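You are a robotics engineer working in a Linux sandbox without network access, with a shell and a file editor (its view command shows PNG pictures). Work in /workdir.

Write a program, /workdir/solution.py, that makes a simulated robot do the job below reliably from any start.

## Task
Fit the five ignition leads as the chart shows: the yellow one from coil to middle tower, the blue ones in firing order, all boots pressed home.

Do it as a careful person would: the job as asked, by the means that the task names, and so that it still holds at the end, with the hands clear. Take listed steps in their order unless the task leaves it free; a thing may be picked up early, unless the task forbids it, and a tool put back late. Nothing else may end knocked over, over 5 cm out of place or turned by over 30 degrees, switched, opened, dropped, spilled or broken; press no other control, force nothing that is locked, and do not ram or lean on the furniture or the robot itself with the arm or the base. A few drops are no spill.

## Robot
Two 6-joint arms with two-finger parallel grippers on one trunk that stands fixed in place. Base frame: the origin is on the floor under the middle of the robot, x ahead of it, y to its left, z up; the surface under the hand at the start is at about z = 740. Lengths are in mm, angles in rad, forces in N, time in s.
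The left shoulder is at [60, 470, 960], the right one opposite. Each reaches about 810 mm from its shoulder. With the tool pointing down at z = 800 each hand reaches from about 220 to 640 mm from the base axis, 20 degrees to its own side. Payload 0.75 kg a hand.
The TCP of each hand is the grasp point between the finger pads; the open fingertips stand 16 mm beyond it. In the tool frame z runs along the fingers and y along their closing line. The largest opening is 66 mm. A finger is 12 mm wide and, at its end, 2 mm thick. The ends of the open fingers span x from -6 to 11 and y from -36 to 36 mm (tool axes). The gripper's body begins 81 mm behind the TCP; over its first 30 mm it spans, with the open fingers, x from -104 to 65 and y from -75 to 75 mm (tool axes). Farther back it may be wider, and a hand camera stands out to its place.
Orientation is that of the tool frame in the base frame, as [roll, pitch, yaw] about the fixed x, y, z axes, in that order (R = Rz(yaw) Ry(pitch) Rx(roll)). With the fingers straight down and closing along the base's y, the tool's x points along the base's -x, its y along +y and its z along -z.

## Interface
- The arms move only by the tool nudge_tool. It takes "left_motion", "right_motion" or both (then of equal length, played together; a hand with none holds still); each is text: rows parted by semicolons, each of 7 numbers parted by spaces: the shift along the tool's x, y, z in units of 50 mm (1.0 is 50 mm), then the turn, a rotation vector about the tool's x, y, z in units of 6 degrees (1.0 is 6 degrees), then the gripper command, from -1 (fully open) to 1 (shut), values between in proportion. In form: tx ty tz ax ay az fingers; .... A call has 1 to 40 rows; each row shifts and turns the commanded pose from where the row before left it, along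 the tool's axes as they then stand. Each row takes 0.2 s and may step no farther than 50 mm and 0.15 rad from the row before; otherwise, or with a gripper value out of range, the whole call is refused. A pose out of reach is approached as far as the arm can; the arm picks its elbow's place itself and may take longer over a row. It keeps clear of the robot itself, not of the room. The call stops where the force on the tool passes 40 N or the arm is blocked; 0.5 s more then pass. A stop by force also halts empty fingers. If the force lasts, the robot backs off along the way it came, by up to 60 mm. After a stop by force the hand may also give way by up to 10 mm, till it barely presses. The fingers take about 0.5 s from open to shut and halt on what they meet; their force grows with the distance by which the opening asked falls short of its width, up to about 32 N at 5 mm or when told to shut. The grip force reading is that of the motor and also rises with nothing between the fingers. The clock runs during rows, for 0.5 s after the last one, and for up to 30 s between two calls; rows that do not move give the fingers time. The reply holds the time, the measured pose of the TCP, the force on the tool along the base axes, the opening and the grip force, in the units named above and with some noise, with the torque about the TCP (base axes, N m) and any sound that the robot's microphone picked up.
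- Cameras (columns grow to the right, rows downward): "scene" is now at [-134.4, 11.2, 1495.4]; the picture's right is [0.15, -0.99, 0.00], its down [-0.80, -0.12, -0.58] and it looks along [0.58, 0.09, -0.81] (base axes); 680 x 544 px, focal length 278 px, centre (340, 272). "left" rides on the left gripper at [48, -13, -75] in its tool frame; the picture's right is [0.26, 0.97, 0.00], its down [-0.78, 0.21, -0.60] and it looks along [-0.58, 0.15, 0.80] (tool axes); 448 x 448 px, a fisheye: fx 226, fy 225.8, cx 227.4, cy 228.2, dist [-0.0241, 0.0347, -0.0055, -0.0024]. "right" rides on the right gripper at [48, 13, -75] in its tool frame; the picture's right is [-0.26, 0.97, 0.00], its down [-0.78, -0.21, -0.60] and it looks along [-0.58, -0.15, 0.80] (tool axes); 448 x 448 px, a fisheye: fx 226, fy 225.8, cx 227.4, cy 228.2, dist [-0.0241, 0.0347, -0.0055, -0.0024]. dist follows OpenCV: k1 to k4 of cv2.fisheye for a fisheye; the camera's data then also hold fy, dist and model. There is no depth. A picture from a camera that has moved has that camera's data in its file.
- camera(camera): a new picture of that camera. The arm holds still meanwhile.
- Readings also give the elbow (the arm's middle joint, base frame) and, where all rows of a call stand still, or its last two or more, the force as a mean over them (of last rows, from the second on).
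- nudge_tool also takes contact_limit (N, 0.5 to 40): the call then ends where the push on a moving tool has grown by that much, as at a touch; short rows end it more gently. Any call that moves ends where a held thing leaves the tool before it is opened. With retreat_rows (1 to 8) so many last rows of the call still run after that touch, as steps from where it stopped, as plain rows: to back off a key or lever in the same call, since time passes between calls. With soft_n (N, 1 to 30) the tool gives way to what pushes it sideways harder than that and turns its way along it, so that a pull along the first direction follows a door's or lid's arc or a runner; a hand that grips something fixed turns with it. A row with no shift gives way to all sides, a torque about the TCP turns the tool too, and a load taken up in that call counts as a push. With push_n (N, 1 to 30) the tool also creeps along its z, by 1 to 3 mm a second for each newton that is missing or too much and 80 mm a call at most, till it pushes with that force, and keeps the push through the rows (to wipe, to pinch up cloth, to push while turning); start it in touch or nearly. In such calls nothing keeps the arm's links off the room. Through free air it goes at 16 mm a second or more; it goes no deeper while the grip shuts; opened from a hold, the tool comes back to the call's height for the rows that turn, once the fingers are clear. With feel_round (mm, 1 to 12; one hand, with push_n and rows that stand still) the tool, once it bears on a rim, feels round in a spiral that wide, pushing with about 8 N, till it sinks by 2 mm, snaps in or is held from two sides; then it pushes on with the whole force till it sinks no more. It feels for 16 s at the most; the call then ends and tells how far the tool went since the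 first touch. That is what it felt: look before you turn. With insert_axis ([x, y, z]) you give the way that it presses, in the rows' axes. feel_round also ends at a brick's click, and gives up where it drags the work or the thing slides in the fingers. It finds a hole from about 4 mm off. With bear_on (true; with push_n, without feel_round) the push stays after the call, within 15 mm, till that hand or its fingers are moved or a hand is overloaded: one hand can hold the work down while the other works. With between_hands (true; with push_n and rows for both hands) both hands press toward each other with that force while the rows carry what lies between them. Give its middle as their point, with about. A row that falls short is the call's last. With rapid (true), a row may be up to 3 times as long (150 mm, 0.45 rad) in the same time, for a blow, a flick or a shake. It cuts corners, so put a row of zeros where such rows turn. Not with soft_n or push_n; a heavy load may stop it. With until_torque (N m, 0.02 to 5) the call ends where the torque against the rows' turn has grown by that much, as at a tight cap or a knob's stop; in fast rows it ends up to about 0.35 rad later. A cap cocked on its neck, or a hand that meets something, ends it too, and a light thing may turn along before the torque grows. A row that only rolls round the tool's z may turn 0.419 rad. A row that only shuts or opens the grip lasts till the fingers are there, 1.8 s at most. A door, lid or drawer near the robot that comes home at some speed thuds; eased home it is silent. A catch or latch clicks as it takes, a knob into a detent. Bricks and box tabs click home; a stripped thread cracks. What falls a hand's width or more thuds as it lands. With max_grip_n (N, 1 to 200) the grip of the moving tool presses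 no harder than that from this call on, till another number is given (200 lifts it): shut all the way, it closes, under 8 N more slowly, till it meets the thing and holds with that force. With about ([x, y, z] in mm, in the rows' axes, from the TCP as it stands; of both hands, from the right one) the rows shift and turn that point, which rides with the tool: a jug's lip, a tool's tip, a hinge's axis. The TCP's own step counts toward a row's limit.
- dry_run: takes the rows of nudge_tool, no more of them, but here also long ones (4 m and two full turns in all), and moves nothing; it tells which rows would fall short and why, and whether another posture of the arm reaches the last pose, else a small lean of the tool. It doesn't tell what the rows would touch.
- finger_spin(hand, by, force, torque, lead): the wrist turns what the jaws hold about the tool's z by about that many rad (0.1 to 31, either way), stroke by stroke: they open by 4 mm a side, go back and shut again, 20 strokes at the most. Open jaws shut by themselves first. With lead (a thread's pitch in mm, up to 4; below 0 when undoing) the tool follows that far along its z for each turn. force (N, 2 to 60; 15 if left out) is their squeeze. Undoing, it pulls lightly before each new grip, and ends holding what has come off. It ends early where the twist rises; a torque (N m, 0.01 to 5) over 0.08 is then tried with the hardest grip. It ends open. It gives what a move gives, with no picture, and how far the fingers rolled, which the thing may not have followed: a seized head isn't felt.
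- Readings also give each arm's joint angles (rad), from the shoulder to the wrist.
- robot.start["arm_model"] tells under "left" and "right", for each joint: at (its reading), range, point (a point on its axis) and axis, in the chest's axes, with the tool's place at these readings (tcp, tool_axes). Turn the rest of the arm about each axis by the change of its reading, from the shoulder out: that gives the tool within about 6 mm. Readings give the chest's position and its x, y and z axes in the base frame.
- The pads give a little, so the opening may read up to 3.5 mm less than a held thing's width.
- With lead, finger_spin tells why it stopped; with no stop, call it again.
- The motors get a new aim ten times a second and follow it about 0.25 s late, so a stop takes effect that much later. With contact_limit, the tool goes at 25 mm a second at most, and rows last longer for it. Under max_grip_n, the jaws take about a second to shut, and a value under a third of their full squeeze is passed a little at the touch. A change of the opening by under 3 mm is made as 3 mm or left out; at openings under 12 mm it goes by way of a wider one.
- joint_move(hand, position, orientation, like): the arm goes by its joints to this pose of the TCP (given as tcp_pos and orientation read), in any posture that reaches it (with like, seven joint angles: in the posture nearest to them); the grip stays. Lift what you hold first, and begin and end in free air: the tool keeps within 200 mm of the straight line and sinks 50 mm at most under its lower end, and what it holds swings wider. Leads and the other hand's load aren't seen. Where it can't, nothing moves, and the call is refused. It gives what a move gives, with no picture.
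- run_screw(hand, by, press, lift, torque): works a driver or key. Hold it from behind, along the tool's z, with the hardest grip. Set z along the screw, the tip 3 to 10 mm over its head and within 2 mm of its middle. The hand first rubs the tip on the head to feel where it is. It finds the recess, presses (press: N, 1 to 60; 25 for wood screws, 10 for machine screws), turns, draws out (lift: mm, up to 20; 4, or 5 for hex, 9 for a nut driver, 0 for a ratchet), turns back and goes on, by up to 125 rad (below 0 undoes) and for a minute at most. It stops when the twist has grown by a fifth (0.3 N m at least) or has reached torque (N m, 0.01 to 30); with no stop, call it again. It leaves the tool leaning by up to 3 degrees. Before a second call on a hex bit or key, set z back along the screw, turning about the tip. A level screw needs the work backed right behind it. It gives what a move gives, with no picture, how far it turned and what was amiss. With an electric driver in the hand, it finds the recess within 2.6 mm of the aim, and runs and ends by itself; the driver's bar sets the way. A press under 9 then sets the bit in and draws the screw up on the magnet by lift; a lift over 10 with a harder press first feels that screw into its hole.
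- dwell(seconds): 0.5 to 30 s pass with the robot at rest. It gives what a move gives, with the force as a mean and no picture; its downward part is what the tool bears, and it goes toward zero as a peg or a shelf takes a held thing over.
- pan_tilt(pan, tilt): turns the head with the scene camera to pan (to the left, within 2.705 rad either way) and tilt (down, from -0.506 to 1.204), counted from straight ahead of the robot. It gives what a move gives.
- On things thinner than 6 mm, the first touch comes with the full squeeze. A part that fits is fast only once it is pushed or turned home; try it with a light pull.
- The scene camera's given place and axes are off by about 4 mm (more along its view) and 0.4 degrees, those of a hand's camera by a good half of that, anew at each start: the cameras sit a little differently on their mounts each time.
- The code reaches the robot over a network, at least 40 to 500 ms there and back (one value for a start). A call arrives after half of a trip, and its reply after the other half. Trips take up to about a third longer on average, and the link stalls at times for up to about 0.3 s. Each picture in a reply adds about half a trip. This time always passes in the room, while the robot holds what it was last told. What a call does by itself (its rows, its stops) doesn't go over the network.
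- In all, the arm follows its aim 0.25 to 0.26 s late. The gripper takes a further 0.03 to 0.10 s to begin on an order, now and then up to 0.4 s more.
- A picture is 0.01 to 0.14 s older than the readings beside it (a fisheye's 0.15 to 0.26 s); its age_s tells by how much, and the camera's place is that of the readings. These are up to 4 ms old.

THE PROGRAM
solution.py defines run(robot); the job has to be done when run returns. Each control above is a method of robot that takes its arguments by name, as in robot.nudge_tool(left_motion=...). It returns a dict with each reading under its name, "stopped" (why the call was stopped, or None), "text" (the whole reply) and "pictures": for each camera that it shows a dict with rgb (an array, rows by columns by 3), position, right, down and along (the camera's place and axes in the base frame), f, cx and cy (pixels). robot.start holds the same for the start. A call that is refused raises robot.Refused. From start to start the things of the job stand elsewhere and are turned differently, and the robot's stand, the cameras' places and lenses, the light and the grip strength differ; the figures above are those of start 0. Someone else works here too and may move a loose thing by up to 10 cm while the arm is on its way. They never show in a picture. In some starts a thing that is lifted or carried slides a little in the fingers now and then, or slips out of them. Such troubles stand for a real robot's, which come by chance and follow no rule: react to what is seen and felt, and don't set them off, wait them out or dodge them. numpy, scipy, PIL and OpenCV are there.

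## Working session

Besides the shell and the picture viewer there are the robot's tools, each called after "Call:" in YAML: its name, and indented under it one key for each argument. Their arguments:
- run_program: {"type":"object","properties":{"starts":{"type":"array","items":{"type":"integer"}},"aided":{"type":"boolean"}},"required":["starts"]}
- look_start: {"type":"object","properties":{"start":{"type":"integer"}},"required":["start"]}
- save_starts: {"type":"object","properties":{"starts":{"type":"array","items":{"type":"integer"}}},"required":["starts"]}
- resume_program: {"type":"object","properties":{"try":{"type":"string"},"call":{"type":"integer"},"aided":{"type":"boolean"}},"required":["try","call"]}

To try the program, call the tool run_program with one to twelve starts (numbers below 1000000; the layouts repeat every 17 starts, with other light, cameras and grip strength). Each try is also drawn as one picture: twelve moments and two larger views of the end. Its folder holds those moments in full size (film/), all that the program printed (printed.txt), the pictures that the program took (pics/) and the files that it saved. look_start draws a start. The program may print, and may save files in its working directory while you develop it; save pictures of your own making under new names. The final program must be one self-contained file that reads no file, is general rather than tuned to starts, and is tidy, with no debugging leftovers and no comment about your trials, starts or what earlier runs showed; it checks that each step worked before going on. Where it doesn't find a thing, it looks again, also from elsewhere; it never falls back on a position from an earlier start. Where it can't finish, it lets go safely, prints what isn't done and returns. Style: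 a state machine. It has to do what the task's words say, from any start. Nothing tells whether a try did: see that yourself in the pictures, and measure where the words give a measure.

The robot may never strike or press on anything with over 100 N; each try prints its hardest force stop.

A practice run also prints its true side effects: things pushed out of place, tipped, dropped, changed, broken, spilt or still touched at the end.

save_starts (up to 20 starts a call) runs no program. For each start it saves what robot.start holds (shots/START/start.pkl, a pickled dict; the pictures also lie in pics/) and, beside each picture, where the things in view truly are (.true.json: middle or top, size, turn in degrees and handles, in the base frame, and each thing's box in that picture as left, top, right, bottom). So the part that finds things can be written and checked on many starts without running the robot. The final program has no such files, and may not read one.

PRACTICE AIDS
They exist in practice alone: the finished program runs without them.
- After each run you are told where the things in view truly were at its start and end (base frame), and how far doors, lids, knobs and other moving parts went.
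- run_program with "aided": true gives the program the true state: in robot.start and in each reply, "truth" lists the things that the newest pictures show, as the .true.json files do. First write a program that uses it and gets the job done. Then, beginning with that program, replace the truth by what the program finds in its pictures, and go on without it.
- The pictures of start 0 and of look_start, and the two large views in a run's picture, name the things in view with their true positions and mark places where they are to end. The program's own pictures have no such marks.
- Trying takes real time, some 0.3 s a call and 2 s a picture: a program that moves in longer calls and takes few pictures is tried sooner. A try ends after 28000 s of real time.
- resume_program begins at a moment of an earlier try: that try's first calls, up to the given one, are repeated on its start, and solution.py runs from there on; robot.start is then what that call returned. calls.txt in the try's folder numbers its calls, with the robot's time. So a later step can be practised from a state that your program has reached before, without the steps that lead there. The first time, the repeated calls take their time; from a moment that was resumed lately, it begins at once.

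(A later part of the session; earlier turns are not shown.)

View /workdir/view/a.png

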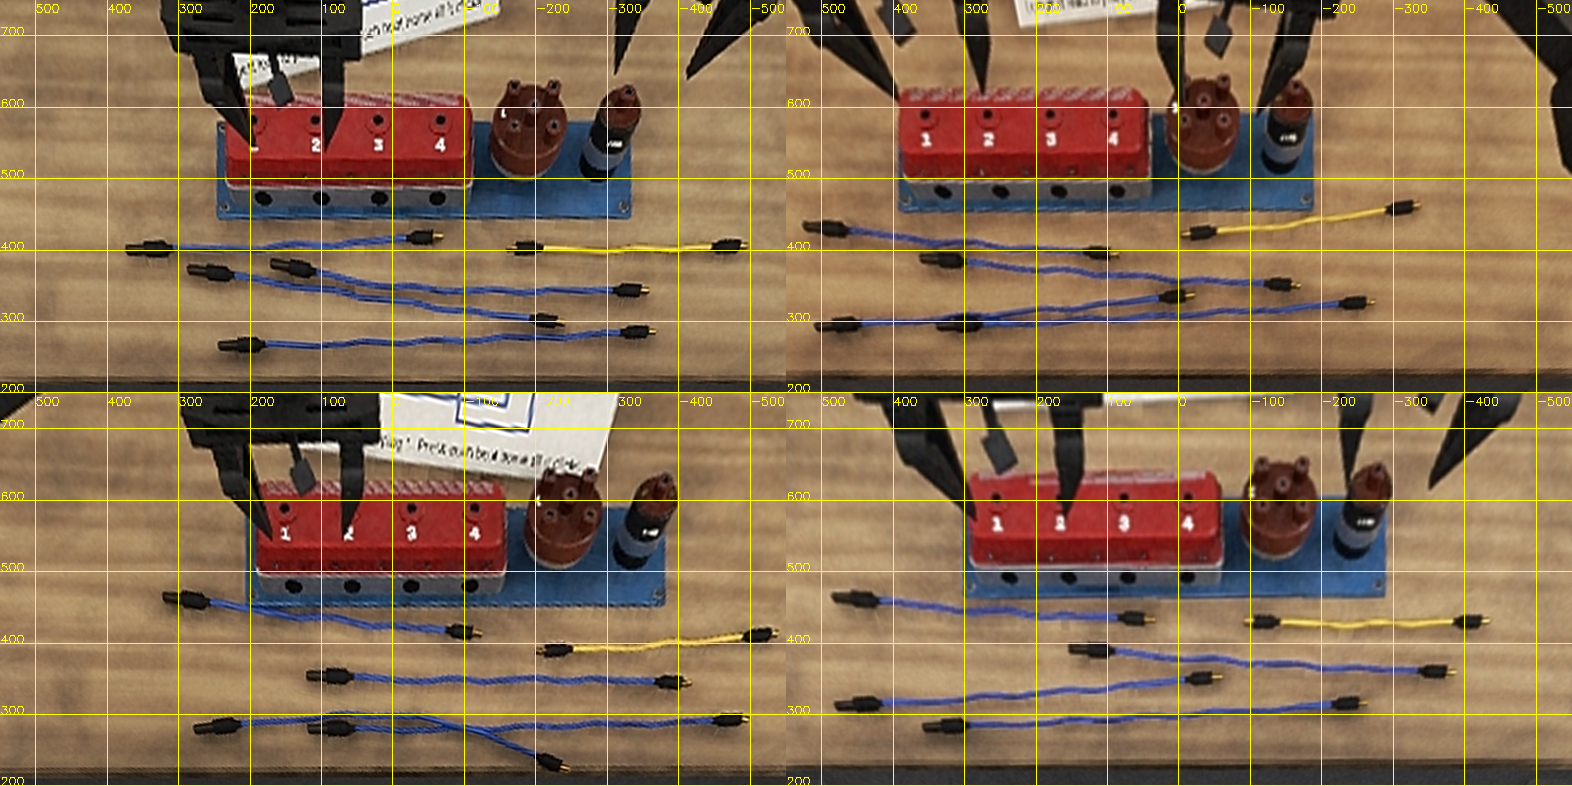

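```bash
cd /workdir; cat > kin.py <<'E'
import numpy as np
from scipy.spatial.transform import Rotation as Rot
def rv(v): return Rot.from_rotvec(v).as_matrix()
def rpy(o): return Rot.from_euler('xyz',o).as_matrix()
def torpy(R): return Rot.from_matrix(R).as_euler('xyz')
def logR(R): return Rot.from_matrix(R).as_rotvec()
def unit(v): v=np.asarray(v,float); return v/np.linalg.norm(v)
def frame(z,x):
    z=unit(z); x=np.asarray(x,float); x=unit(x-z*(x@z)); return np.array([x,np.cross(z,x),z]).T
class Kin:
    def __init__(s,m,chest):
        s.at=np.array(m['at']); s.rng=np.array(m['range']); s.pt=np.array(m['point'])+chest; s.ax=np.array(m['axis'],float)
        s.tcp=np.array(m['tcp'])+chest; s.R=np.array(m['tool_axes']).T; s.J=[0,1,3,4,5,6]
    def fk(s,q):
        R=np.eye(3); t=np.zeros(3); pts=[]; axs=[]
        for j in s.J:
            pts.append(R@s.pt[j]+t); axs.append(R@s.ax[j])
            Rj=rv(s.ax[j]*(q[j]-s.at[j])); t=t+R@(s.pt[j]-Rj@s.pt[j]); R=R@Rj
        return R@s.tcp+t,R@s.R,np.array(pts),np.array(axs)
    def ik(s,p,R,q0,n=40):
        q=np.array(q0,float)
        for _ in range(n):
            pp,RR,pts,axs=s.fk(q)
            e=np.r_[(p-pp)/200,logR(R@RR.T)]
            if np.linalg.norm(e)<1e-4: break
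            J=np.c_[np.cross(axs,pp-pts)/200,axs].T
            d=np.linalg.solve(J.T@J+1e-3*np.eye(6),J.T@e); d*=min(1,0.5/np.abs(d).max())
            q[s.J]+=d; q=np.clip(q,s.rng[:,0],s.rng[:,1])
        return q,np.linalg.norm(e)
E
cat > solution.py <<'E'
import sys; sys.path.insert(0,'/workdir')
import numpy as np, pickle, time
from scipy.spatial.transform import Rotation as Rot
def rv(v): return Rot.from_rotvec(v).as_matrix()
def rpy(o): return Rot.from_euler('xyz',o).as_matrix()
def torpy(R): return Rot.from_matrix(R).as_euler('xyz')
def logR(R): return Rot.from_matrix(R).as_rotvec()
def unit(v): v=np.asarray(v,float); return v/np.linalg.norm(v)
def frame(z,x):
    z=unit(z); x=np.asarray(x,float); x=unit(x-z*(x@z)); return np.array([x,np.cross(z,x),z]).T
def run(robot):
    log=[]
    last=[robot.start]
    def rec(tag,r):
        last[0]=r; log.append((tag,r))
        print(tag,'t',r['t'],r['stopped'],list(r.get('pictures',{}).keys()),*[(r[h+'_tcp_pos'],r[h+'_orientation'],r[h+'_contact_force']) for h in ('left','right')])
        return r
    def rows(h,p,R,g,step=40):
        p0=np.array(last[0][h+'_tcp_pos']); R0=rpy(last[0][h+'_orientation'])
        w=logR(R0.T@R); n=int(max(1,np.ceil(np.linalg.norm(p-p0)/step),np.ceil(np.linalg.norm(w)/0.13)))
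        out=[]; Rk=R0
        for k in range(n):
            d=Rk.T@(p-p0)/n; out.append(list(d/50)+list(np.degrees(w/n)/6)+[g]); Rk=Rk@rv(w/n)
        return '; '.join(' '.join('%.5f'%v for v in r) for r in out)
    def go(h,p,R,g=-1):
        t=time.time()
        r=robot.nudge_tool(**{h+'_motion':rows(h,np.array(p,float),R,g)})
        print('  want',p,torpy(R).round(3),'real',round(time.time()-t,2))
        return rec('go',r)
    print([k for k in dir(robot) if not k.startswith('_')])
    r=rec('z',robot.nudge_tool(left_motion='0 0 0 0 0 0 -1')); print(r['text'])
    for i in range(3): rec('z',robot.nudge_tool(left_motion='0 0 0 0 0 0 -1'))
    for i in range(6): rec('x1',robot.nudge_tool(left_motion='0.02 0 0 0 0 0 -1'))
    for i in range(6): rec('x-1',robot.nudge_tool(left_motion='-0.02 0 0 0 0 0 -1'))
    for i in range(4): rec('z1',robot.nudge_tool(left_motion='0 0 0.04 0 0 0 -1'))
    for i in range(4): rec('z-1',robot.nudge_tool(left_motion='0 0 -0.04 0 0 0 -1'))
    D=frame([0,0,-1],[-1,0,0])
    go('left',[300,380,1050],D)
    go('right',[300,-380,1050],D)
    t=time.time(); r=rec('scene',robot.camera(camera='scene')); print(r['text'],time.time()-t)
    for p in ([470,-130,900],[500,-200,890],[520,-120,880]):
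        go('right',p,D); rec('pic',robot.camera(camera='right'))
    go('right',[470,-150,880],frame([1,1,-1.2],[-1,-1,0])); rec('pic',robot.camera(camera='right'))
    go('right',[450,-230,850],frame([1,1,-.8],[-1,-1,0])); rec('pic',robot.camera(camera='right'))
    go('right',[350,-300,850],D); rec('pic',robot.camera(camera='right'))
    go('right',[282,-288,790],D); rec('pic',robot.camera(camera='right'))
    go('right',[300,-380,1000],D)
    for p in ([480,230,900],[510,130,870]):
        go('left',p,D); rec('pic',robot.camera(camera='left'))
    go('left',[470,220,860],frame([1,-1,-1.2],[-1,1,0])); rec('pic',robot.camera(camera='left'))
    go('left',[300,267,860],D)
    go('left',[293,267,790],D); rec('pic',robot.camera(camera='left'))
    pickle.dump(log,open('log.pkl','wb'))
E
```

```text
(no output)
```

Call:
run_program:
  starts: [0]
  aided: true

```text
start 0: the program crashed; ended at 26 s after 27 calls; force stops 0; side effects: none; picture: runs/002_start0/film.png
truly, at the start (base frame, mm): blue plug lead middle [287.0, -14.0, 744.0]; plug boot middle [293.0, 267.0, 749.0], turned 179.0 degrees; tower boot middle [282.0, -288.0, 748.0], turned 179.0 degrees; blue plug lead middle [318.0, 146.0, 744.0]; plug boot middle [335.0, 387.0, 749.0], turned 176.0 degrees; tower boot middle [301.0, -87.0, 748.0], turned 176.0 degrees; blue plug lead middle [407.0, -122.0, 744.0]; plug boot middle [356.0, 113.0, 749.0], turned -174.0 degrees; tower boot middle [468.0, -348.0, 748.0], turned -166.0 degrees; blue plug lead middle [377.0, 132.0, 748.0]; plug boot middle [380.0, 327.0, 749.0], turned -178.0 degrees; tower boot middle [345.0, -53.0, 749.0], turned -7.0 degrees; yellow coil lead middle [357.0, -244.0, 745.0]; tower boot middle [365.0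, -100.0, 748.0], turned 178.0 degrees; tower boot middle [343.0, -387.0, 748.0], turned 173.0 degrees
truly, at the end (base frame, mm): blue plug lead middle [287.0, -14.0, 744.0]; plug boot middle [293.0, 267.0, 749.0], turned 179.0 degrees; tower boot middle [282.0, -288.0, 748.0], turned 179.0 degrees; blue plug lead middle [318.0, 146.0, 744.0]; plug boot middle [335.0, 387.0, 749.0], turned 176.0 degrees; tower boot middle [301.0, -87.0, 748.0], turned 176.0 degrees; blue plug lead middle [407.0, -122.0, 744.0]; plug boot middle [356.0, 113.0, 749.0], turned -174.0 degrees; tower boot middle [468.0, -348.0, 748.0], turned -166.0 degrees; blue plug lead middle [377.0, 132.0, 748.0]; plug boot middle [380.0, 327.0, 749.0], turned -178.0 degrees; tower boot middle [345.0, -53.0, 749.0], turned -7.0 degrees; yellow coil lead middle [357.0, -244.0, 745.0]; tower boot middle [365.0, -100.0, 748.0], turned 178.0 degrees; tower boot middle [343.0, -387.0, 748.0], turned 173.0 degrees
14.4 None [] ([266.9, 111.5, 1076.8], [3.126, -0.009, -3.141], [-1.6, 2.1, -1.8]) ([313.5, -165.5, 1064.3], [-3.133, -0.007, 3.141], [4.2, 5.6, 5.7])
z1 t 15.2 None [] ([267.3, 111.1, 1076.8], [3.128, -0.007, -3.141], [1.4, -3.8, 3.8]) ([313.5, -165.5, 1064.3], [-3.133, -0.007, 3.141], [4.9, 6.0, 5.4])
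z1 t 16.1 None [] ([267.7, 110.2, 1075.4], [3.131, -0.005, -3.141], [4.0, -9.5, 8.9]) ([313.5, -165.5, 1064.3], [-3.133, -0.007, 3.141], [3.8, 6.1, 5.9])
z1 t 17.0 None [] ([267.9, 110.4, 1072.7], [3.129, -0.005, -3.141], [4.7, -10.0, 8.5]) ([313.5, -165.5, 1064.3], [-3.133, -0.007, 3.141], [4.8, 5.0, 5.4])
z1 t 17.9 None [] ([267.9, 110.2, 1071.4], [3.131, -0.005, -3.141], [4.9, -8.7, 7.4]) ([313.5, -165.5, 1064.3], [-3.133, -0.007, 3.141], [3.9, 6.1, 6.1])
z-1 t 18.8 None [] ([267.9, 110.3, 1071.4], [3.131, -0.005, -3.141], [2.8, -4.7, 2.9]) ([313.5, -165.5, 1064.2], [-3.133, -0.007, 3.141], [4.0, 5.4, 6.0])
z-1 t 19.7 None [] ([267.3, 111.0, 1071.2], [3.126, -0.007, 3.141], [-2.2, 3.4, -4.5]) ([313.5, -165.5, 1064.2], [-3.133, -0.007, 3.141], [4.6, 5.1, 5.8])
z-1 t 20.6 None [] ([266.8, 112.0, 1072.0], [3.123, -0.011, 3.142], [-6.4, 10.4, -10.3]) ([313.5, -165.5, 1064.2], [-3.133, -0.007, 3.141], [4.0, 6.3, 5.2])
z-1 t 21.4 None [] ([266.9, 112.0, 1074.8], [3.124, -0.009, -3.142], [-7.1, 10.4, -10.5]) ([313.5, -165.5, 1064.2], [-3.133, -0.007, 3.141], [4.4, 5.2, 4.7])
  want [300, 380, 1050] [3.142 0.    3.142] real 1.46
go t 23.5 None [] ([301.4, 376.2, 1049.0], [-3.133, -0.009, -3.141], [11.4, -5.1, 7.3]) ([313.5, -165.4, 1064.2], [-3.133, -0.007, 3.141], [4.5, 5.0, 5.1])
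  want [300, -380, 1050] [3.142 0.    3.142] real 1.18
go t 25.4 None [] ([301.9, 377.6, 1049.0], [-3.131, -0.009, -3.138], [12.7, -6.0, 5.5]) ([301.2, -379.4, 1049.7], [3.138, -0.009, -3.138], [9.1, 3.8, 5.8])
Traceback (most recent call last):
  File "solution.py", line 40, in run
    t=time.time(); r=rec('scene',robot.camera(camera='scene')); print(r['text'],time.time()-t)
                     ~~~^^^^^^^^^^^^^^^^^^^^^^^^^^^^^^^^^^^^^^
  File "solution.py", line 16, in rec
    print(tag,'t',r['t'],r['stopped'],list(r.get('pictures',{}).keys()),*[(r[h+'_tcp_pos'],r[h+'_orientation'],r[h+'_contact_force']) for h in ('left','right')])
                  ~^^^^^
KeyError: 't'
```

```bash
cd /workdir; ls -R runs | head -40; head -c 5000 runs/002_start0/printed.txt; cat runs/002_start0/calls.txt | head -5
```

```text
runs:
002_start0

runs/002_start0:
calls.txt
film
film.png
pics
printed.txt
solution.py

runs/002_start0/film:
00_0s.png
01_5s.png
02_5s.png
03_11s.png
04_11s.png
05_16s.png
06_16s.png
07_21s.png
08_21s.png
09_26s.png
10_26s.png
11_26s.png

runs/002_start0/pics:
000_left.json
000_left.png
000_right.json
000_right.png
000_scene.json
000_scene.png
031_scene.json
031_scene.png
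['Refused', 'start']
z t 0.8 None [] ([268.4, 111.4, 1078.0], [3.129, -0.005, 3.142], [-0.5, 1.0, -0.4]) ([313.5, -165.5, 1064.3], [-3.133, -0.007, 3.141], [4.2, 5.5, 5.3])
t: 0.8
left_tcp_pos: [268.4, 111.4, 1078.0]
left_orientation: [3.129, -0.005, 3.142]
left_contact_force: [-0.5, 1.0, -0.4]
left_mean force: [-0.06, -0.01, -0.33]
left_wrist_torque: [-0.15, 0.02, -0.05]
left_gripper_width: 66.1
left_finger_force: 0.0
left_joint angles: [1.045, 0.206, 0.0, 1.244, 0.0, 1.705, 1.044]
left_elbow: [120.0, 366.9, 1242.1]
right_tcp_pos: [313.5, -165.5, 1064.3]
right_orientation: [-3.133, -0.007, 3.141]
right_contact_force: [4.2, 5.5, 5.3]
right_mean force: [3.64, 4.79, 4.84]
right_wrist_torque: [-0.33, 0.19, -0.05]
right_gripper_width: 66.1
right_finger_force: 0.1
right_joint angles: [0.876, 0.133, 0.0, 1.389, 0.002, 1.632, 0.874]
right_elbow: [123.0, -393.9, 1249.0]
left joints allow a turn about the tool's z of: [4.014, -1.92]
chest position: [0.0, 0.0, 959.8]
chest axes: [[1.0, 0.0, 0.0], [0.0, 1.0, 0.0], [0.0, 0.0, 1.0]]
head pan, tilt: [0.154, 0.949]
z t 1.7 None [] ([268.4, 111.4, 1078.0], [3.129, -0.005, 3.142], [0.2, 0.4, -0.5]) ([313.5, -165.5, 1064.3], [-3.133, -0.007, 3.141], [3.9, 5.3, 5.4])
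z t 2.6 None [] ([268.4, 111.4, 1078.0], [3.129, -0.005, 3.142], [0.2, 0.9, -0.7]) ([313.5, -165.5, 1064.3], [-3.133, -0.007, 3.141], [4.1, 4.6, 5.3])
z t 3.6 None [] ([268.4, 111.4, 1078.0], [3.129, -0.005, 3.142], [0.0, 0.1, 0.0]) ([313.5, -165.5, 1064.3], [-3.133, -0.007, 3.141], [5.1, 5.7, 5.2])
x1 t 4.5 None [] ([268.4, 111.4, 1078.0], [3.129, -0.005, 3.142], [0.9, -2.6, 0.8]) ([313.5, -165.5, 1064.3], [-3.133, -0.007, 3.141], [4.1, 5.7, 5.1])
x1 t 5.4 None [] ([267.5, 111.0, 1077.9], [3.129, -0.005, 3.14], [2.7, -4.7, 2.8]) ([313.5, -165.5, 1064.3], [-3.133, -0.007, 3.141], [4.6, 7.0, 6.0])
x1 t 6.3 None [] ([266.3, 110.2, 1078.1], [3.129, -0.005, 3.142], [4.8, -7.2, 5.2]) ([313.5, -165.5, 1064.3], [-3.133, -0.007, 3.141], [4.1, 5.4, 5.9])
x1 t 7.2 None [] ([266.0, 110.2, 1078.0], [3.129, -0.005, 3.142], [6.8, -9.9, 8.3]) ([313.5, -165.5, 1064.3], [-3.133, -0.007, 3.141], [4.6, 5.2, 4.6])
x1 t 8.1 None [] ([264.6, 110.1, 1076.9], [3.126, -0.007, -3.141], [6.8, -10.8, 8.0]) ([313.5, -165.5, 1064.3], [-3.133, -0.007, 3.141], [4.3, 6.0, 5.3])
x1 t 9.0 None [] ([264.2, 110.0, 1076.6], [3.126, -0.009, -3.141], [7.6, -10.8, 8.1]) ([313.5, -165.5, 1064.3], [-3.133, -0.007, 3.141], [4.2, 5.4, 5.9])
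x-1 t 9.9 None [] ([264.2, 110.0, 1076.6], [3.126, -0.009, -3.141], [8.3, -11.7, 8.2]) ([313.5, -165.5, 1064.3], [-3.133, -0.007, 3.141], [4.2, 5.2, 4.4])
x-1 t 10.8 None [] ([264.2, 110.0, 1076.6], [3.126, -0.009, -3.141], [5.3, -9.8, 5.3]) ([313.5, -165.5, 1064.3], [-3.133, -0.007, 3.141], [5.1, 6.2, 5.3])
x-1 t 11.7 None [] ([264.4, 110.1, 1076.6], [3.126, -0.009, -3.141], [3.2, -6.8, 4.3]) ([313.5, -165.5, 1064.3], [-3.133, -0.007, 3.141], [4.7, 5.4, 4.9])
x-1 t 12.6 None [] ([265.4, 110.7, 1076.6], [3.126, -0.009, -3.14], [1.9, -4.3, 3.3]) ([313.5, -165.5, 1064.3], [-3.133, -0.007, 3.141], [5.3, 6.3, 5.1])
x-1 t 13.5 None [] ([266.2, 110.9, 1076.5], [3.126, -0.009, -3.14], [-2.2, 3.0, -3.4]) ([313.5, -165.5, 1064.3], [-3.133, -0.007, 3.141], [4.5, 5.3, 4.8])
x-1 t 14.4 None [] ([266.9, 111.5, 1076.8], [3.126, -0.009, -3.141], [-1.6, 2.1, -1.8]) ([313.5, -165.5, 1064.3], [-3.133, -0.007, 3.141], [4.2, 5.6, 5.7])
z1 t 15.2 None [] ([267.3, 111.1, 1076.8], [3.128, -0.007, -3.141], [1.4, -3.8, 3.8]) ([313.5, -165.5, 1064.3], [-3.133, -0.007, 3.141], [4.9, 6.0, 5.4])
z1 t 16.1 None [] ([267.7, 110.2, 1075.4], [3.131, -0.005, -3.141], [4.0, -9.5, 8.9]) ([313.5, -165.5, 1064.3], [-3.133, -0.007, 3.141], [3.8, 6.1, 5.9])
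z1 t 17.0 None [] ([267.9, 110.4, 1072.7], [3.129, -0.005, -3.141], [4.7, -10.0, 8.5]) ([313.5, -165.5, 1064.3], [-3.133, -0.007, 3.141], [4.8, 5.0, 5.4])
z1 t 17.9 None [] ([267.9, 110.2, 1071.4], [3.131, -0.005, -3.141], [4.9, -8.7, 7.4]) ([313.5, -165.5, 1064.3], [-3.133, -0.007, 3.141], [3.9, 6.1, 6.1])
z-1 t 18.8 None [] ([267.9, 110.3, 1071.4], [3.131, -0.005, -3.141], [2.8, -4.7, 2.9]) ([313.5, -165.5, 1064.2], [-3.133, -0.007, 3.141], [4.0, 5.4, 6.0])
z-1 t 19.7 None [] ([267.3, 111.0, 1071.2], [3.126, -0.007, 3.141], [-2.2, 3.4, -4.5]) ([313.5, -165.5, 1064.2], [-3.133, -0.007, 3.141], [4.6, 5.1, 5.8])
z-1 t 20.6 None [] ([266.8, 112.0, 1072.0], [3.123, -0.011, 3.142], [-6.4, 10.4, -10.3]) ([313.5, -165.5, 1064.2], [-3.133, -0.007, 3.141], [4.0, 6.3, 5.2])
z-1 t 21.4 None [] ([266.9, 112.0, 1074.8], [3.124, -0.009, -3.142], [-7.1, 10.4, -10.5]) ([313.5, -165.5, 1064.2], [-3.133, -0.007, 3.141], [4.4, 5.2, 4.7])
  want [300, 380, 1050] [3.142 0.    3.142] real 1.46
go t 23.5 None [] ([301.4, 376.2, 1049.0], [-3.133, -0.009, -3.141], [11.4, -5.1, 7.3]) ([313.5, -165.4, 1064.2], [-3.133, -0.007, 3.141], [4.5, 5.0, 5.1])
  want [300, -380, 1050] [3.142 0.    3.142] real 1.18
go t 25.4 None [] ([301.9, 377.6, 1049.0], [-3.131, -0.009, -3.138], [12.7, -6.0, 5.5]) ([301.2, -379.4, 1049.7], [3.138, -0.009,1 0.8 s nudge_tool
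2 1.7 s nudge_tool
3 2.6 s nudge_tool
4 3.6 s nudge_tool
5 4.5 s nudge_tool
```

```bash
cd /workdir; cat > ex_head.py <<'E'
import numpy as np, pickle, time
from scipy.spatial.transform import Rotation as Rot
np.set_printoptions(precision=1,suppress=True,linewidth=200)
def rv(v): return Rot.from_rotvec(v).as_matrix()
def rpy(o): return Rot.from_euler('xyz',o).as_matrix()
def torpy(R): return Rot.from_matrix(R).as_euler('xyz')
def logR(R): return Rot.from_matrix(R).as_rotvec()
def unit(v): v=np.asarray(v,float); return v/np.linalg.norm(v)
def frame(z,x):
    z=unit(z); x=np.asarray(x,float); x=unit(x-z*(x@z)); return np.array([x,np.cross(z,x),z]).T
class X:
    def __init__(s,robot):
        s.robot=robot; s.log=[]; s.last=robot.start
        s.cmd={h:s.meas(h) for h in ('left','right')}; s.g={'left':-1,'right':-1}
        s.log.append(('start',robot.start))
    def meas(s,h): return np.array(s.last[h+'_tcp_pos']),rpy(s.last[h+'_orientation'])
    def rec(s,tag,r,h):
        s.last=r; s.log.append((tag,r)); p,R=s.meas(h)
        print(tag,h,'t',r['t'],r['stopped'],'p',p,'err',p-s.cmd[h][0],np.degrees(logR(R@s.cmd[h][1].T)),'F',r[h+'_contact_force'],'w',r[h+'_gripper_width'],r[h+'_finger_force'],'q',r[h+'_joint angles'])
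        extra=[l for l in r['text'].split('\n') if not l.startswith(('left','right','chest','head','t:'))]
        if extra: print('    ',extra)
        return r
    def rows(s,h,p,R,g,step=40,turn=0.13):
        p0,R0=s.cmd[h]
        w=logR(R0.T@R); n=int(max(1,np.ceil(np.linalg.norm(p-p0)/step),np.ceil(np.linalg.norm(w)/turn)))
        out=[]; Rk=R0
        for k in range(n):
            d=Rk.T@(p-p0)/n; out.append(list(d/50)+list(np.degrees(w/n)/6)+[g]); Rk=Rk@rv(w/n)
        return out
    def go(s,h,p=None,R=None,g=None,step=40,still=0,**kw):
        p=s.cmd[h][0] if p is None else np.array(p,float); R=s.cmd[h][1] if R is None else R
        if g is not None: s.g[h]=g
        rows=s.rows(h,p,R,s.g[h],step)+[[0]*6+[s.g[h]]]*still
        r=s.robot.nudge_tool(**{h+'_motion':'; '.join(' '.join('%.5f'%v for v in r) for r in rows)},**kw)
        s.cmd[h]=(p,R); s.rec('go',r,h)
        if r['stopped']: s.cmd[h]=s.meas(h)
        return r
    def pic(s,c):
        r=s.robot.camera(camera=c); r=dict(r); r['reading']=s.last; s.log.append(('pic',r)); return r
    def save(s): pickle.dump(s.log,open('log.pkl','wb'))
E
cat ex_head.py > solution.py; cat >> solution.py <<'E'
def run(robot):
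    x=X(robot); go=x.go; pic=x.pic
    D=frame([0,0,-1],[-1,0,0])
    go('left',[300,380,1050],D)
    go('right',[300,-380,1050],D)
    t=time.time(); r=pic('scene'); print(r['text'],r.keys(),time.time()-t)
    for p in ([470,-130,900],[500,-200,890],[490,-120,880]):
        go('right',p,D,still=1); pic('right')
    go('right',[470,-150,880],frame([1,1,-1.2],[-1,-1,0]),still=1); pic('right')
    go('right',[450,-230,850],frame([1,1,-.8],[-1,-1,0]),still=1); pic('right')
    go('right',[440,-150,850],frame([1,0,-.6],[-1,0,0]),still=1); pic('right')
    go('right',[350,-300,850],D,still=1); pic('right')
    go('right',[282,-288,790],D,still=1); pic('right')
    go('right',[282,-288,790],frame([0,0,-1],[0,1,0]),still=1); pic('right'); pic('scene')
    go('right',[300,-380,1000],D)
    for p in ([480,230,900],[510,130,870]):
        go('left',p,D,still=1); pic('left')
    go('left',[470,220,860],frame([1,-1,-1.2],[-1,1,0]),still=1); pic('left')
    go('left',[450,120,840],frame([1,0,-.6],[-1,0,0]),still=1); pic('left')
    go('left',[300,267,860],D)
    go('left',[293,267,790],D,still=1); pic('left')
    go('left',[293,267,790],frame([0,0,-1],[0,-1,0]),still=1); pic('left')
    x.save()
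E
```

```text
(no output)
```

Call:
run_program:
  starts: [0]
  aided: true

```text
start 0: the program ran to its end; ended at 42 s after 36 calls; force stops 1, the hardest at 76 N; side effects: none; picture: runs/003_start0/film.png
truly, at the start (base frame, mm): blue plug lead middle [287.0, -14.0, 744.0]; plug boot middle [293.0, 267.0, 749.0], turned 179.0 degrees; tower boot middle [282.0, -288.0, 748.0], turned 179.0 degrees; blue plug lead middle [318.0, 146.0, 744.0]; plug boot middle [335.0, 387.0, 749.0], turned 176.0 degrees; tower boot middle [301.0, -87.0, 748.0], turned 176.0 degrees; blue plug lead middle [407.0, -122.0, 744.0]; plug boot middle [356.0, 113.0, 749.0], turned -174.0 degrees; tower boot middle [468.0, -348.0, 748.0], turned -166.0 degrees; blue plug lead middle [377.0, 132.0, 748.0]; plug boot middle [380.0, 327.0, 749.0], turned -178.0 degrees; tower boot middle [345.0, -53.0, 749.0], turned -7.0 degrees; yellow coil lead middle [357.0, -244.0, 745.0]; tower boot middle [365.0, -100.0, 748.0], turned 178.0 degrees; tower boot middle [343.0, -387.0, 748.0], turned 173.0 degrees
truly, at the end (base frame, mm): blue plug lead middle [287.0, -14.0, 744.0]; plug boot middle [293.0, 267.0, 749.0], turned 179.0 degrees; tower boot middle [282.0, -288.0, 748.0], turned 179.0 degrees; blue plug lead middle [318.0, 146.0, 744.0]; plug boot middle [335.0, 387.0, 749.0], turned 176.0 degrees; tower boot middle [301.0, -87.0, 748.0], turned 176.0 degrees; blue plug lead middle [407.0, -122.0, 744.0]; plug boot middle [356.0, 113.0, 749.0], turned -174.0 degrees; tower boot middle [468.0, -348.0, 748.0], turned -166.0 degrees; blue plug lead middle [377.0, 132.0, 748.0]; plug boot middle [380.0, 327.0, 749.0], turned -178.0 degrees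; tower boot middle [345.0, -53.0, 749.0], turned -7.0 degrees; yellow coil lead middle [357.0, -244.0, 745.0]; tower boot middle [365.0, -100.0, 748.0], turned 178.0 degrees; tower boot middle [343.0, -387.0, 748.0], turned 173.0 degrees; wiring chart middle [793.0, -97.0, 873.0], turned -96.0 degrees
 F [10.5, 7.4, -7.6] w 66.1 0.0 q [0.634, 0.37, 0.0, 1.962, 1.115, 0.093, -1.154]
go right t 15.7 None p [ 471.  -148.6  869.4] err [31.   1.4 19.4] [-3.3 14.1 39.3] F [11.4, 5.5, -7.0] w 66.1 0.0 q [0.644, 0.37, 0.0, 1.963, 1.11, 0.056, -1.119]
go right t 18.6 None p [ 495.8 -318.2  897.5] err [145.8 -18.2  47.5] [-3.  13.  39.3] F [-17.1, -6.7, -1.7] w 66.1 0.0 q [0.356, 0.595, 0.0, 1.257, -0.049, 1.513, -0.326]
go right t 20.4 None p [ 426.  -357.3  844.8] err [144.  -69.3  54.8] [-3.  14.5 39.2] F [15.3, 5.7, -4.3] w 66.1 0.1 q [0.326, 0.445, 0.0, 1.716, -0.058, 1.229, -0.337]
go right t 24.1 None p [ 426.  -358.5  844.4] err [144.  -70.5  54.4] [-2.9 14.6 39.8] F [12.8, 5.1, -4.6] w 66.1 0.0 q [0.325, 0.445, 0.0, 1.719, -0.058, 1.229, 1.222]
go right t 27.9 None p [ 540.5 -392.1 1051.9] err [240.5 -12.1  51.9] [-2.9 13.2 39.3] F [-23.7, -3.5, -10.3] w 66.1 0.2 q [0.194, 0.764, 0.0, 0.426, -0.099, 2.166, -0.541]
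go left t 30.2 None p [476.3 230.9 900.1] err [-3.7  0.9  0.1] [-0.5  0.3  0. ] F [-17.2, 10.5, -1.4] w 66.1 0.0 q [0.517, 0.497, 0.0, 1.396, 0.01, 1.248, 0.513]
go left t 31.9 None p [508.  129.6 871.1] err [-2.  -0.4  1.1] [-0.4  0.2  0. ] F [-24.7, 19.5, -3.0] w 66.1 0.0 q [0.646, 0.853, 0.0, 0.857, 0.009, 1.431, 0.644]
go left t 35.2 None p [467.6 217.4 850. ] err [ -2.4  -2.6 -10. ] [ 0.2  1.4 -0.3] F [13.4, -7.5, -7.7] w 66.1 0.1 q [0.445, 0.342, 0.0, 2.157, 2.131, 0.316, -2.379]
go left t 36.7 None p [466.1 197.2 856. ] err [16.1 77.2 16. ] [  2.4   7.  -35.6] F [5.8, -2.1, -0.1] w 66.1 0.2 q [0.578, 0.342, 0.0, 2.173, 3.019, 0.279, -3.054]
go left t 38.4 None p [455.5 226.7 848.2] err [155.5 -40.3 -11.8] [-13.3 -40.7 -34.2] F [5.5, -1.1, -6.4] w 66.1 0.0 q [0.522, 0.29, 0.0, 2.175, 2.22, 0.089, -2.299]
go left t 39.7 stopped in row 3 (left hand): the force on the tool passed its limit at 76 N (the readings are from after the stop); the commanded pose is now the measured one p [486.3 209.9 830.9] err [193.3 -57.1  40.9] [-12.9 -42.8 -34.6] F [-0.2, -2.0, 1.4] w 65.8 0.1 q [0.524, 0.415, 0.0, 2.059, 2.597, 0.117, -2.69]
     ['stops so far: 1, the hardest at 76 N', 'stopped in row 3 (left hand): the force on the tool passed its limit at 76 N (the readings are from after the stop); the commanded pose is now the measured one']
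go left t 41.1 None p [484.6 211.4 832. ] err [191.6 -55.6  42. ] [  25.1  -46.4 -114. ] F [15.5, -7.6, -3.4] w 66.1 0.0 q [0.543, 0.407, 0.0, 2.07, 3.007, 0.101, -3.004]
     ['stops so far: 1, the hardest at 76 N']
```

```bash
cd /workdir; cut -c1-260 runs/003_start0/printed.txt | head -16; ls runs/003_start0 runs/003_start0/pics | grep -v json
```

```text
go left t 2.0 None p [ 300.2  377.3 1048.8] err [ 0.2 -2.7 -1.2] [-0.3  0.7 -0.1] F [11.7, -4.8, 5.8] w 66.1 0.0 q [0.361, -0.328, 0.0, 1.948, 0.009, 1.532, 0.36]
go right t 3.9 None p [ 300.7 -378.6 1048.7] err [ 0.7  1.4 -1.3] [0.  0.6 0.1] F [9.7, 5.4, 5.7] w 66.1 0.1 q [0.36, -0.328, 0.0, 1.948, 0.003, 1.532, 0.356]
taken dict_keys(['stopped', 'text', 'taken', 'truth', 'pictures', 'reading']) 0.6628262996673584
go right t 6.9 None p [ 470.9 -131.   901.8] err [ 0.9 -1.   1.8] [ 0.1 -0.  -0. ] F [-16.4, -14.1, -2.2] w 66.1 0.0 q [0.689, 0.691, 0.0, 1.052, 0.002, 1.398, 0.688]
go right t 8.5 None p [ 498.4 -198.5  874.4] err [ -1.6   1.5 -15.6] [-0.9  1.7 -0. ] F [19.0, 12.2, -1.4] w 66.1 0.0 q [0.553, 0.675, 0.0, 1.173, 0.002, 1.326, 0.552]
go right t 10.3 None p [ 490.7 -121.   881.7] err [ 0.7 -1.   1.7] [0.1 0.1 0.1] F [-19.2, -16.4, -2.5] w 66.1 0.1 q [0.681, 0.806, 0.0, 0.909, 0.002, 1.428, 0.677]
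go right t 13.2 None p [ 469.6 -144.5  868.4] err [ -0.4   5.5 -11.6] [-3.   5.9 -4.1] F [11.0, 8.3, -6.8] w 66.1 0.0 q [0.644, 0.377, 0.0, 1.937, 0.777, 0.101, -0.803]
go right t 14.5 None p [ 468.7 -148.9  867.7] err [18.7 81.1 17.7] [-9.8 13.2 -3.5] F [10.5, 7.4, -7.6] w 66.1 0.0 q [0.634, 0.37, 0.0, 1.962, 1.115, 0.093, -1.154]
go right t 15.7 None p [ 471.  -148.6  869.4] err [31.   1.4 19.4] [-3.3 14.1 39.3] F [11.4, 5.5, -7.0] w 66.1 0.0 q [0.644, 0.37, 0.0, 1.963, 1.11, 0.056, -1.119]
go right t 18.6 None p [ 495.8 -318.2  897.5] err [145.8 -18.2  47.5] [-3.  13.  39.3] F [-17.1, -6.7, -1.7] w 66.1 0.0 q [0.356, 0.595, 0.0, 1.257, -0.049, 1.513, -0.326]
go right t 20.4 None p [ 426.  -357.3  844.8] err [144.  -69.3  54.8] [-3.  14.5 39.2] F [15.3, 5.7, -4.3] w 66.1 0.1 q [0.326, 0.445, 0.0, 1.716, -0.058, 1.229, -0.337]
go right t 24.1 None p [ 426.  -358.5  844.4] err [144.  -70.5  54.4] [-2.9 14.6 39.8] F [12.8, 5.1, -4.6] w 66.1 0.0 q [0.325, 0.445, 0.0, 1.719, -0.058, 1.229, 1.222]
go right t 27.9 None p [ 540.5 -392.1 1051.9] err [240.5 -12.1  51.9] [-2.9 13.2 39.3] F [-23.7, -3.5, -10.3] w 66.1 0.2 q [0.194, 0.764, 0.0, 0.426, -0.099, 2.166, -0.541]
go left t 30.2 None p [476.3 230.9 900.1] err [-3.7  0.9  0.1] [-0.5  0.3  0. ] F [-17.2, 10.5, -1.4] w 66.1 0.0 q [0.517, 0.497, 0.0, 1.396, 0.01, 1.248, 0.513]
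go left t 31.9 None p [508.  129.6 871.1] err [-2.  -0.4  1.1] [-0.4  0.2  0. ] F [-24.7, 19.5, -3.0] w 66.1 0.0 q [0.646, 0.853, 0.0, 0.857, 0.009, 1.431, 0.644]
go left t 35.2 None p [467.6 217.4 850. ] err [ -2.4  -2.6 -10. ] [ 0.2  1.4 -0.3] F [13.4, -7.5, -7.7] w 66.1 0.1 q [0.445, 0.342, 0.0, 2.157, 2.131, 0.316, -2.379]
runs/003_start0:
calls.txt
film
film.png
log.pkl
pics
printed.txt
solution.py

runs/003_start0/pics:
000_left.png
000_right.png
000_scene.png
003_scene.png
005_right.png
007_right.png
010_right.png
012_right.png
014_right.png
017_right.png
019_right.png
021_right.png
024_right.png
025_scene.png
029_left.png
031_left.png
033_left.png
036_left.png
039_left.png
042_left.png
```

```bash
cd /workdir; cat > mp.py <<'E'
import sys,cv2,numpy as np,glob,os
# mp.py dir scale cols names...
d=sys.argv[1]; sc=float(sys.argv[2]); cols=int(sys.argv[3]); ims=[]
for n in sys.argv[4:]:
    crop=None
    if ':' in n: n,c=n.split(':'); crop=[int(v) for v in c.split(',')]
    f=sorted(glob.glob(f'{d}/{n}*.png'))[0]; im=cv2.imread(f)
    if crop: im=im[crop[1]:crop[3],crop[0]:crop[2]]
    im=cv2.resize(im,None,fx=sc,fy=sc,interpolation=cv2.INTER_CUBIC if sc>=1 else cv2.INTER_AREA); cv2.putText(im,os.path.basename(f)[:-4],(3,16),0,.55,(0,255,255),1); ims.append(im)
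H=max(i.shape[0] for i in ims); W=max(i.shape[1] for i in ims)
ims=[cv2.copyMakeBorder(i,0,H-i.shape[0],0,W-i.shape[1],0) for i in ims]
while len(ims)%cols: ims.append(ims[0]*0)
cv2.imwrite('/workdir/view/a.png',np.vstack([np.hstack(ims[i:i+cols]) for i in range(0,len(ims),cols)]))
E
python3 mp.py runs/003_start0/pics 1.7 2 005 010 012 031
```

```text
(no output)
```

View /workdir/view/a.png

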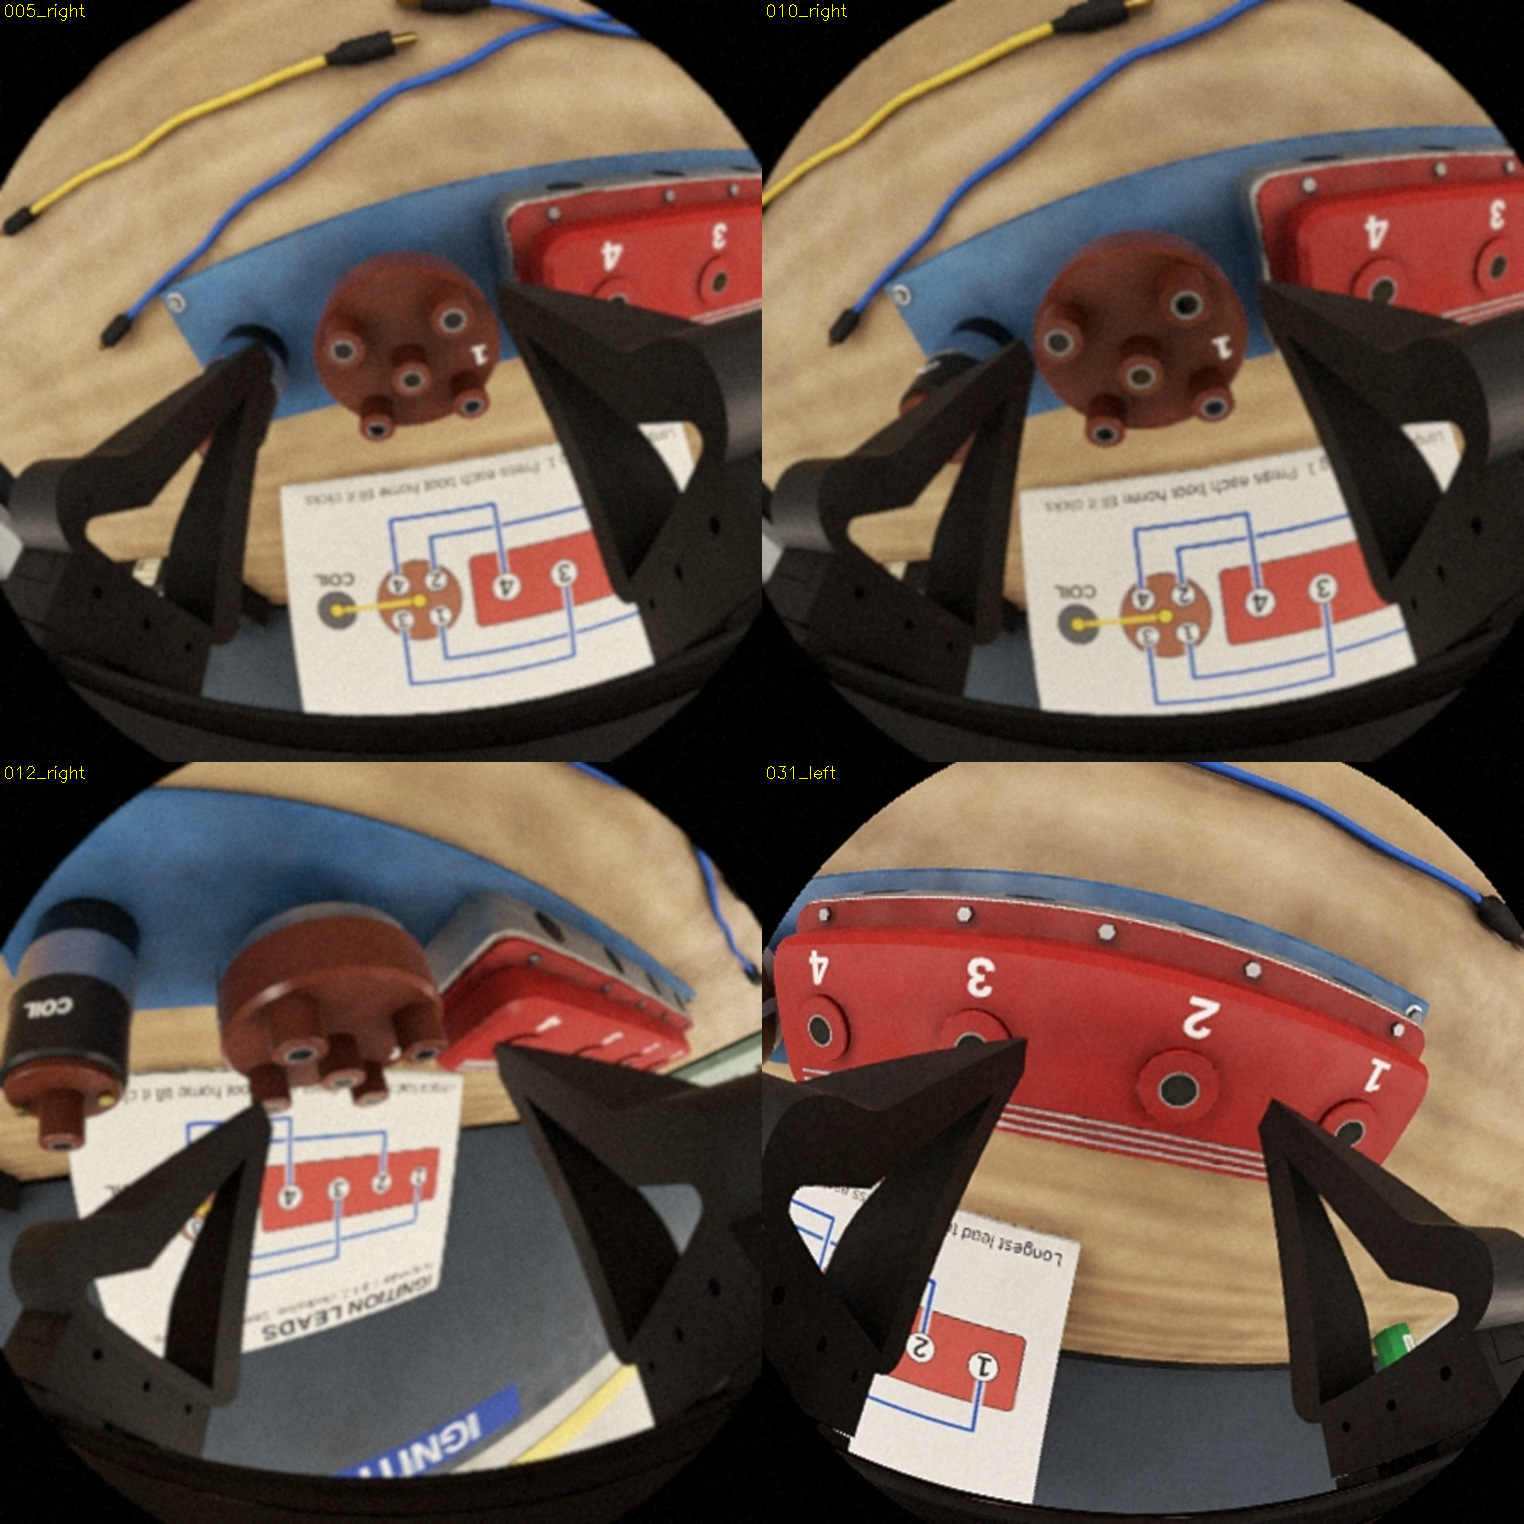

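View /workdir/runs/003_start0/film.png

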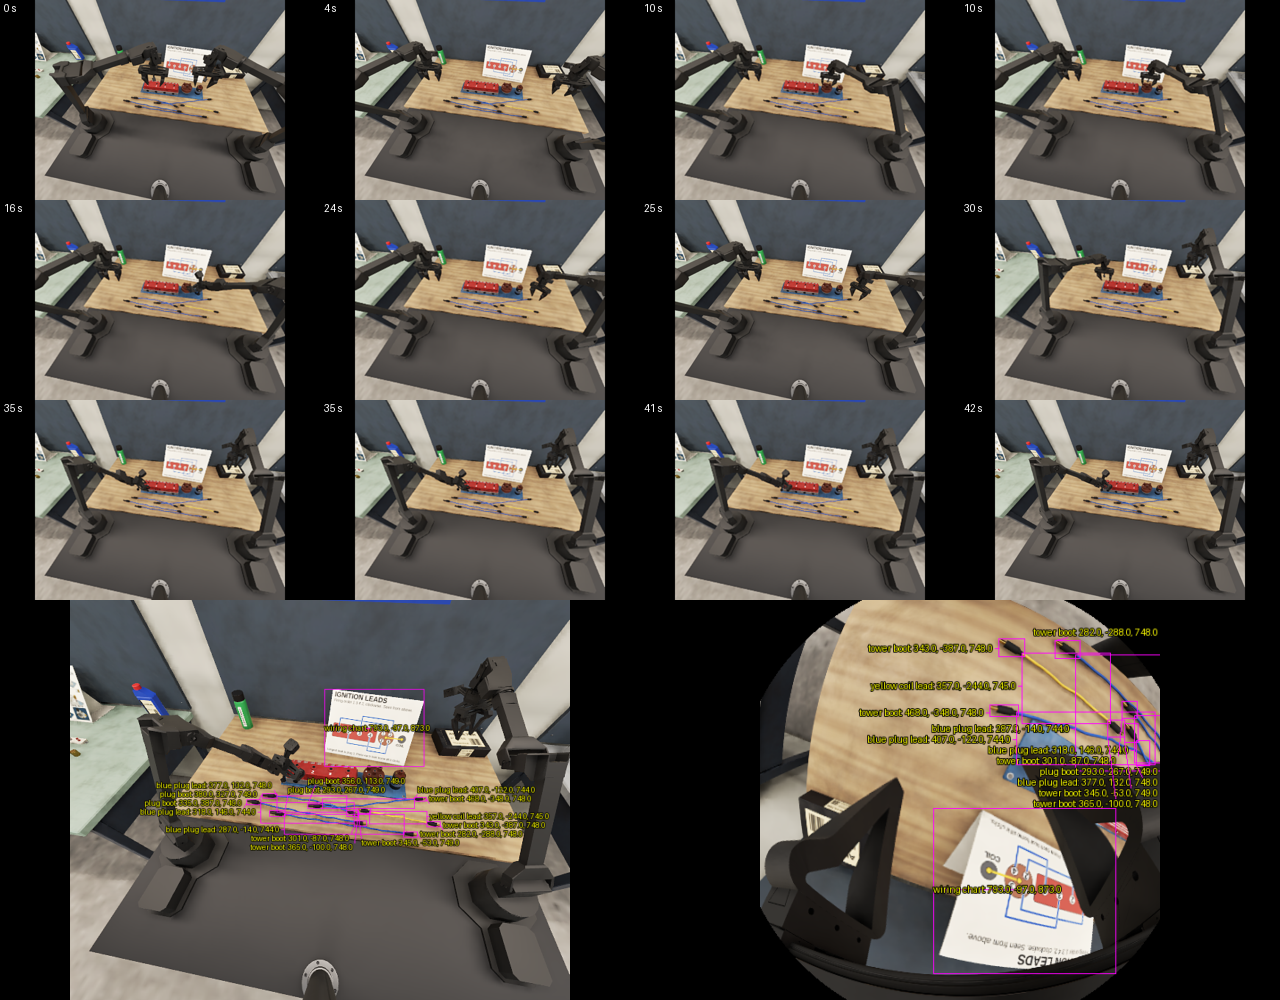

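```bash
cd /workdir; ls runs/003_start0/film; mkdir -p tmp; cp runs/003_start0/film/04* tmp/f4.png; cp runs/003_start0/film/08* tmp/f8.png; cp runs/003_start0/pics/0{03,25}_scene.png tmp/; python3 -c "
import cv2;print(cv2.imread('tmp/f4.png').shape)"; python3 mp.py tmp 4 2 025:440,170,600,300 003:140,100,300,230 f4:400,170,560,300 f8:200,170,360,300
```

```text
00_0s.png
01_4s.png
02_10s.png
03_10s.png
04_16s.png
05_24s.png
06_25s.png
07_30s.png
08_35s.png
09_35s.png
10_41s.png
11_42s.png
(400, 640, 3)
```

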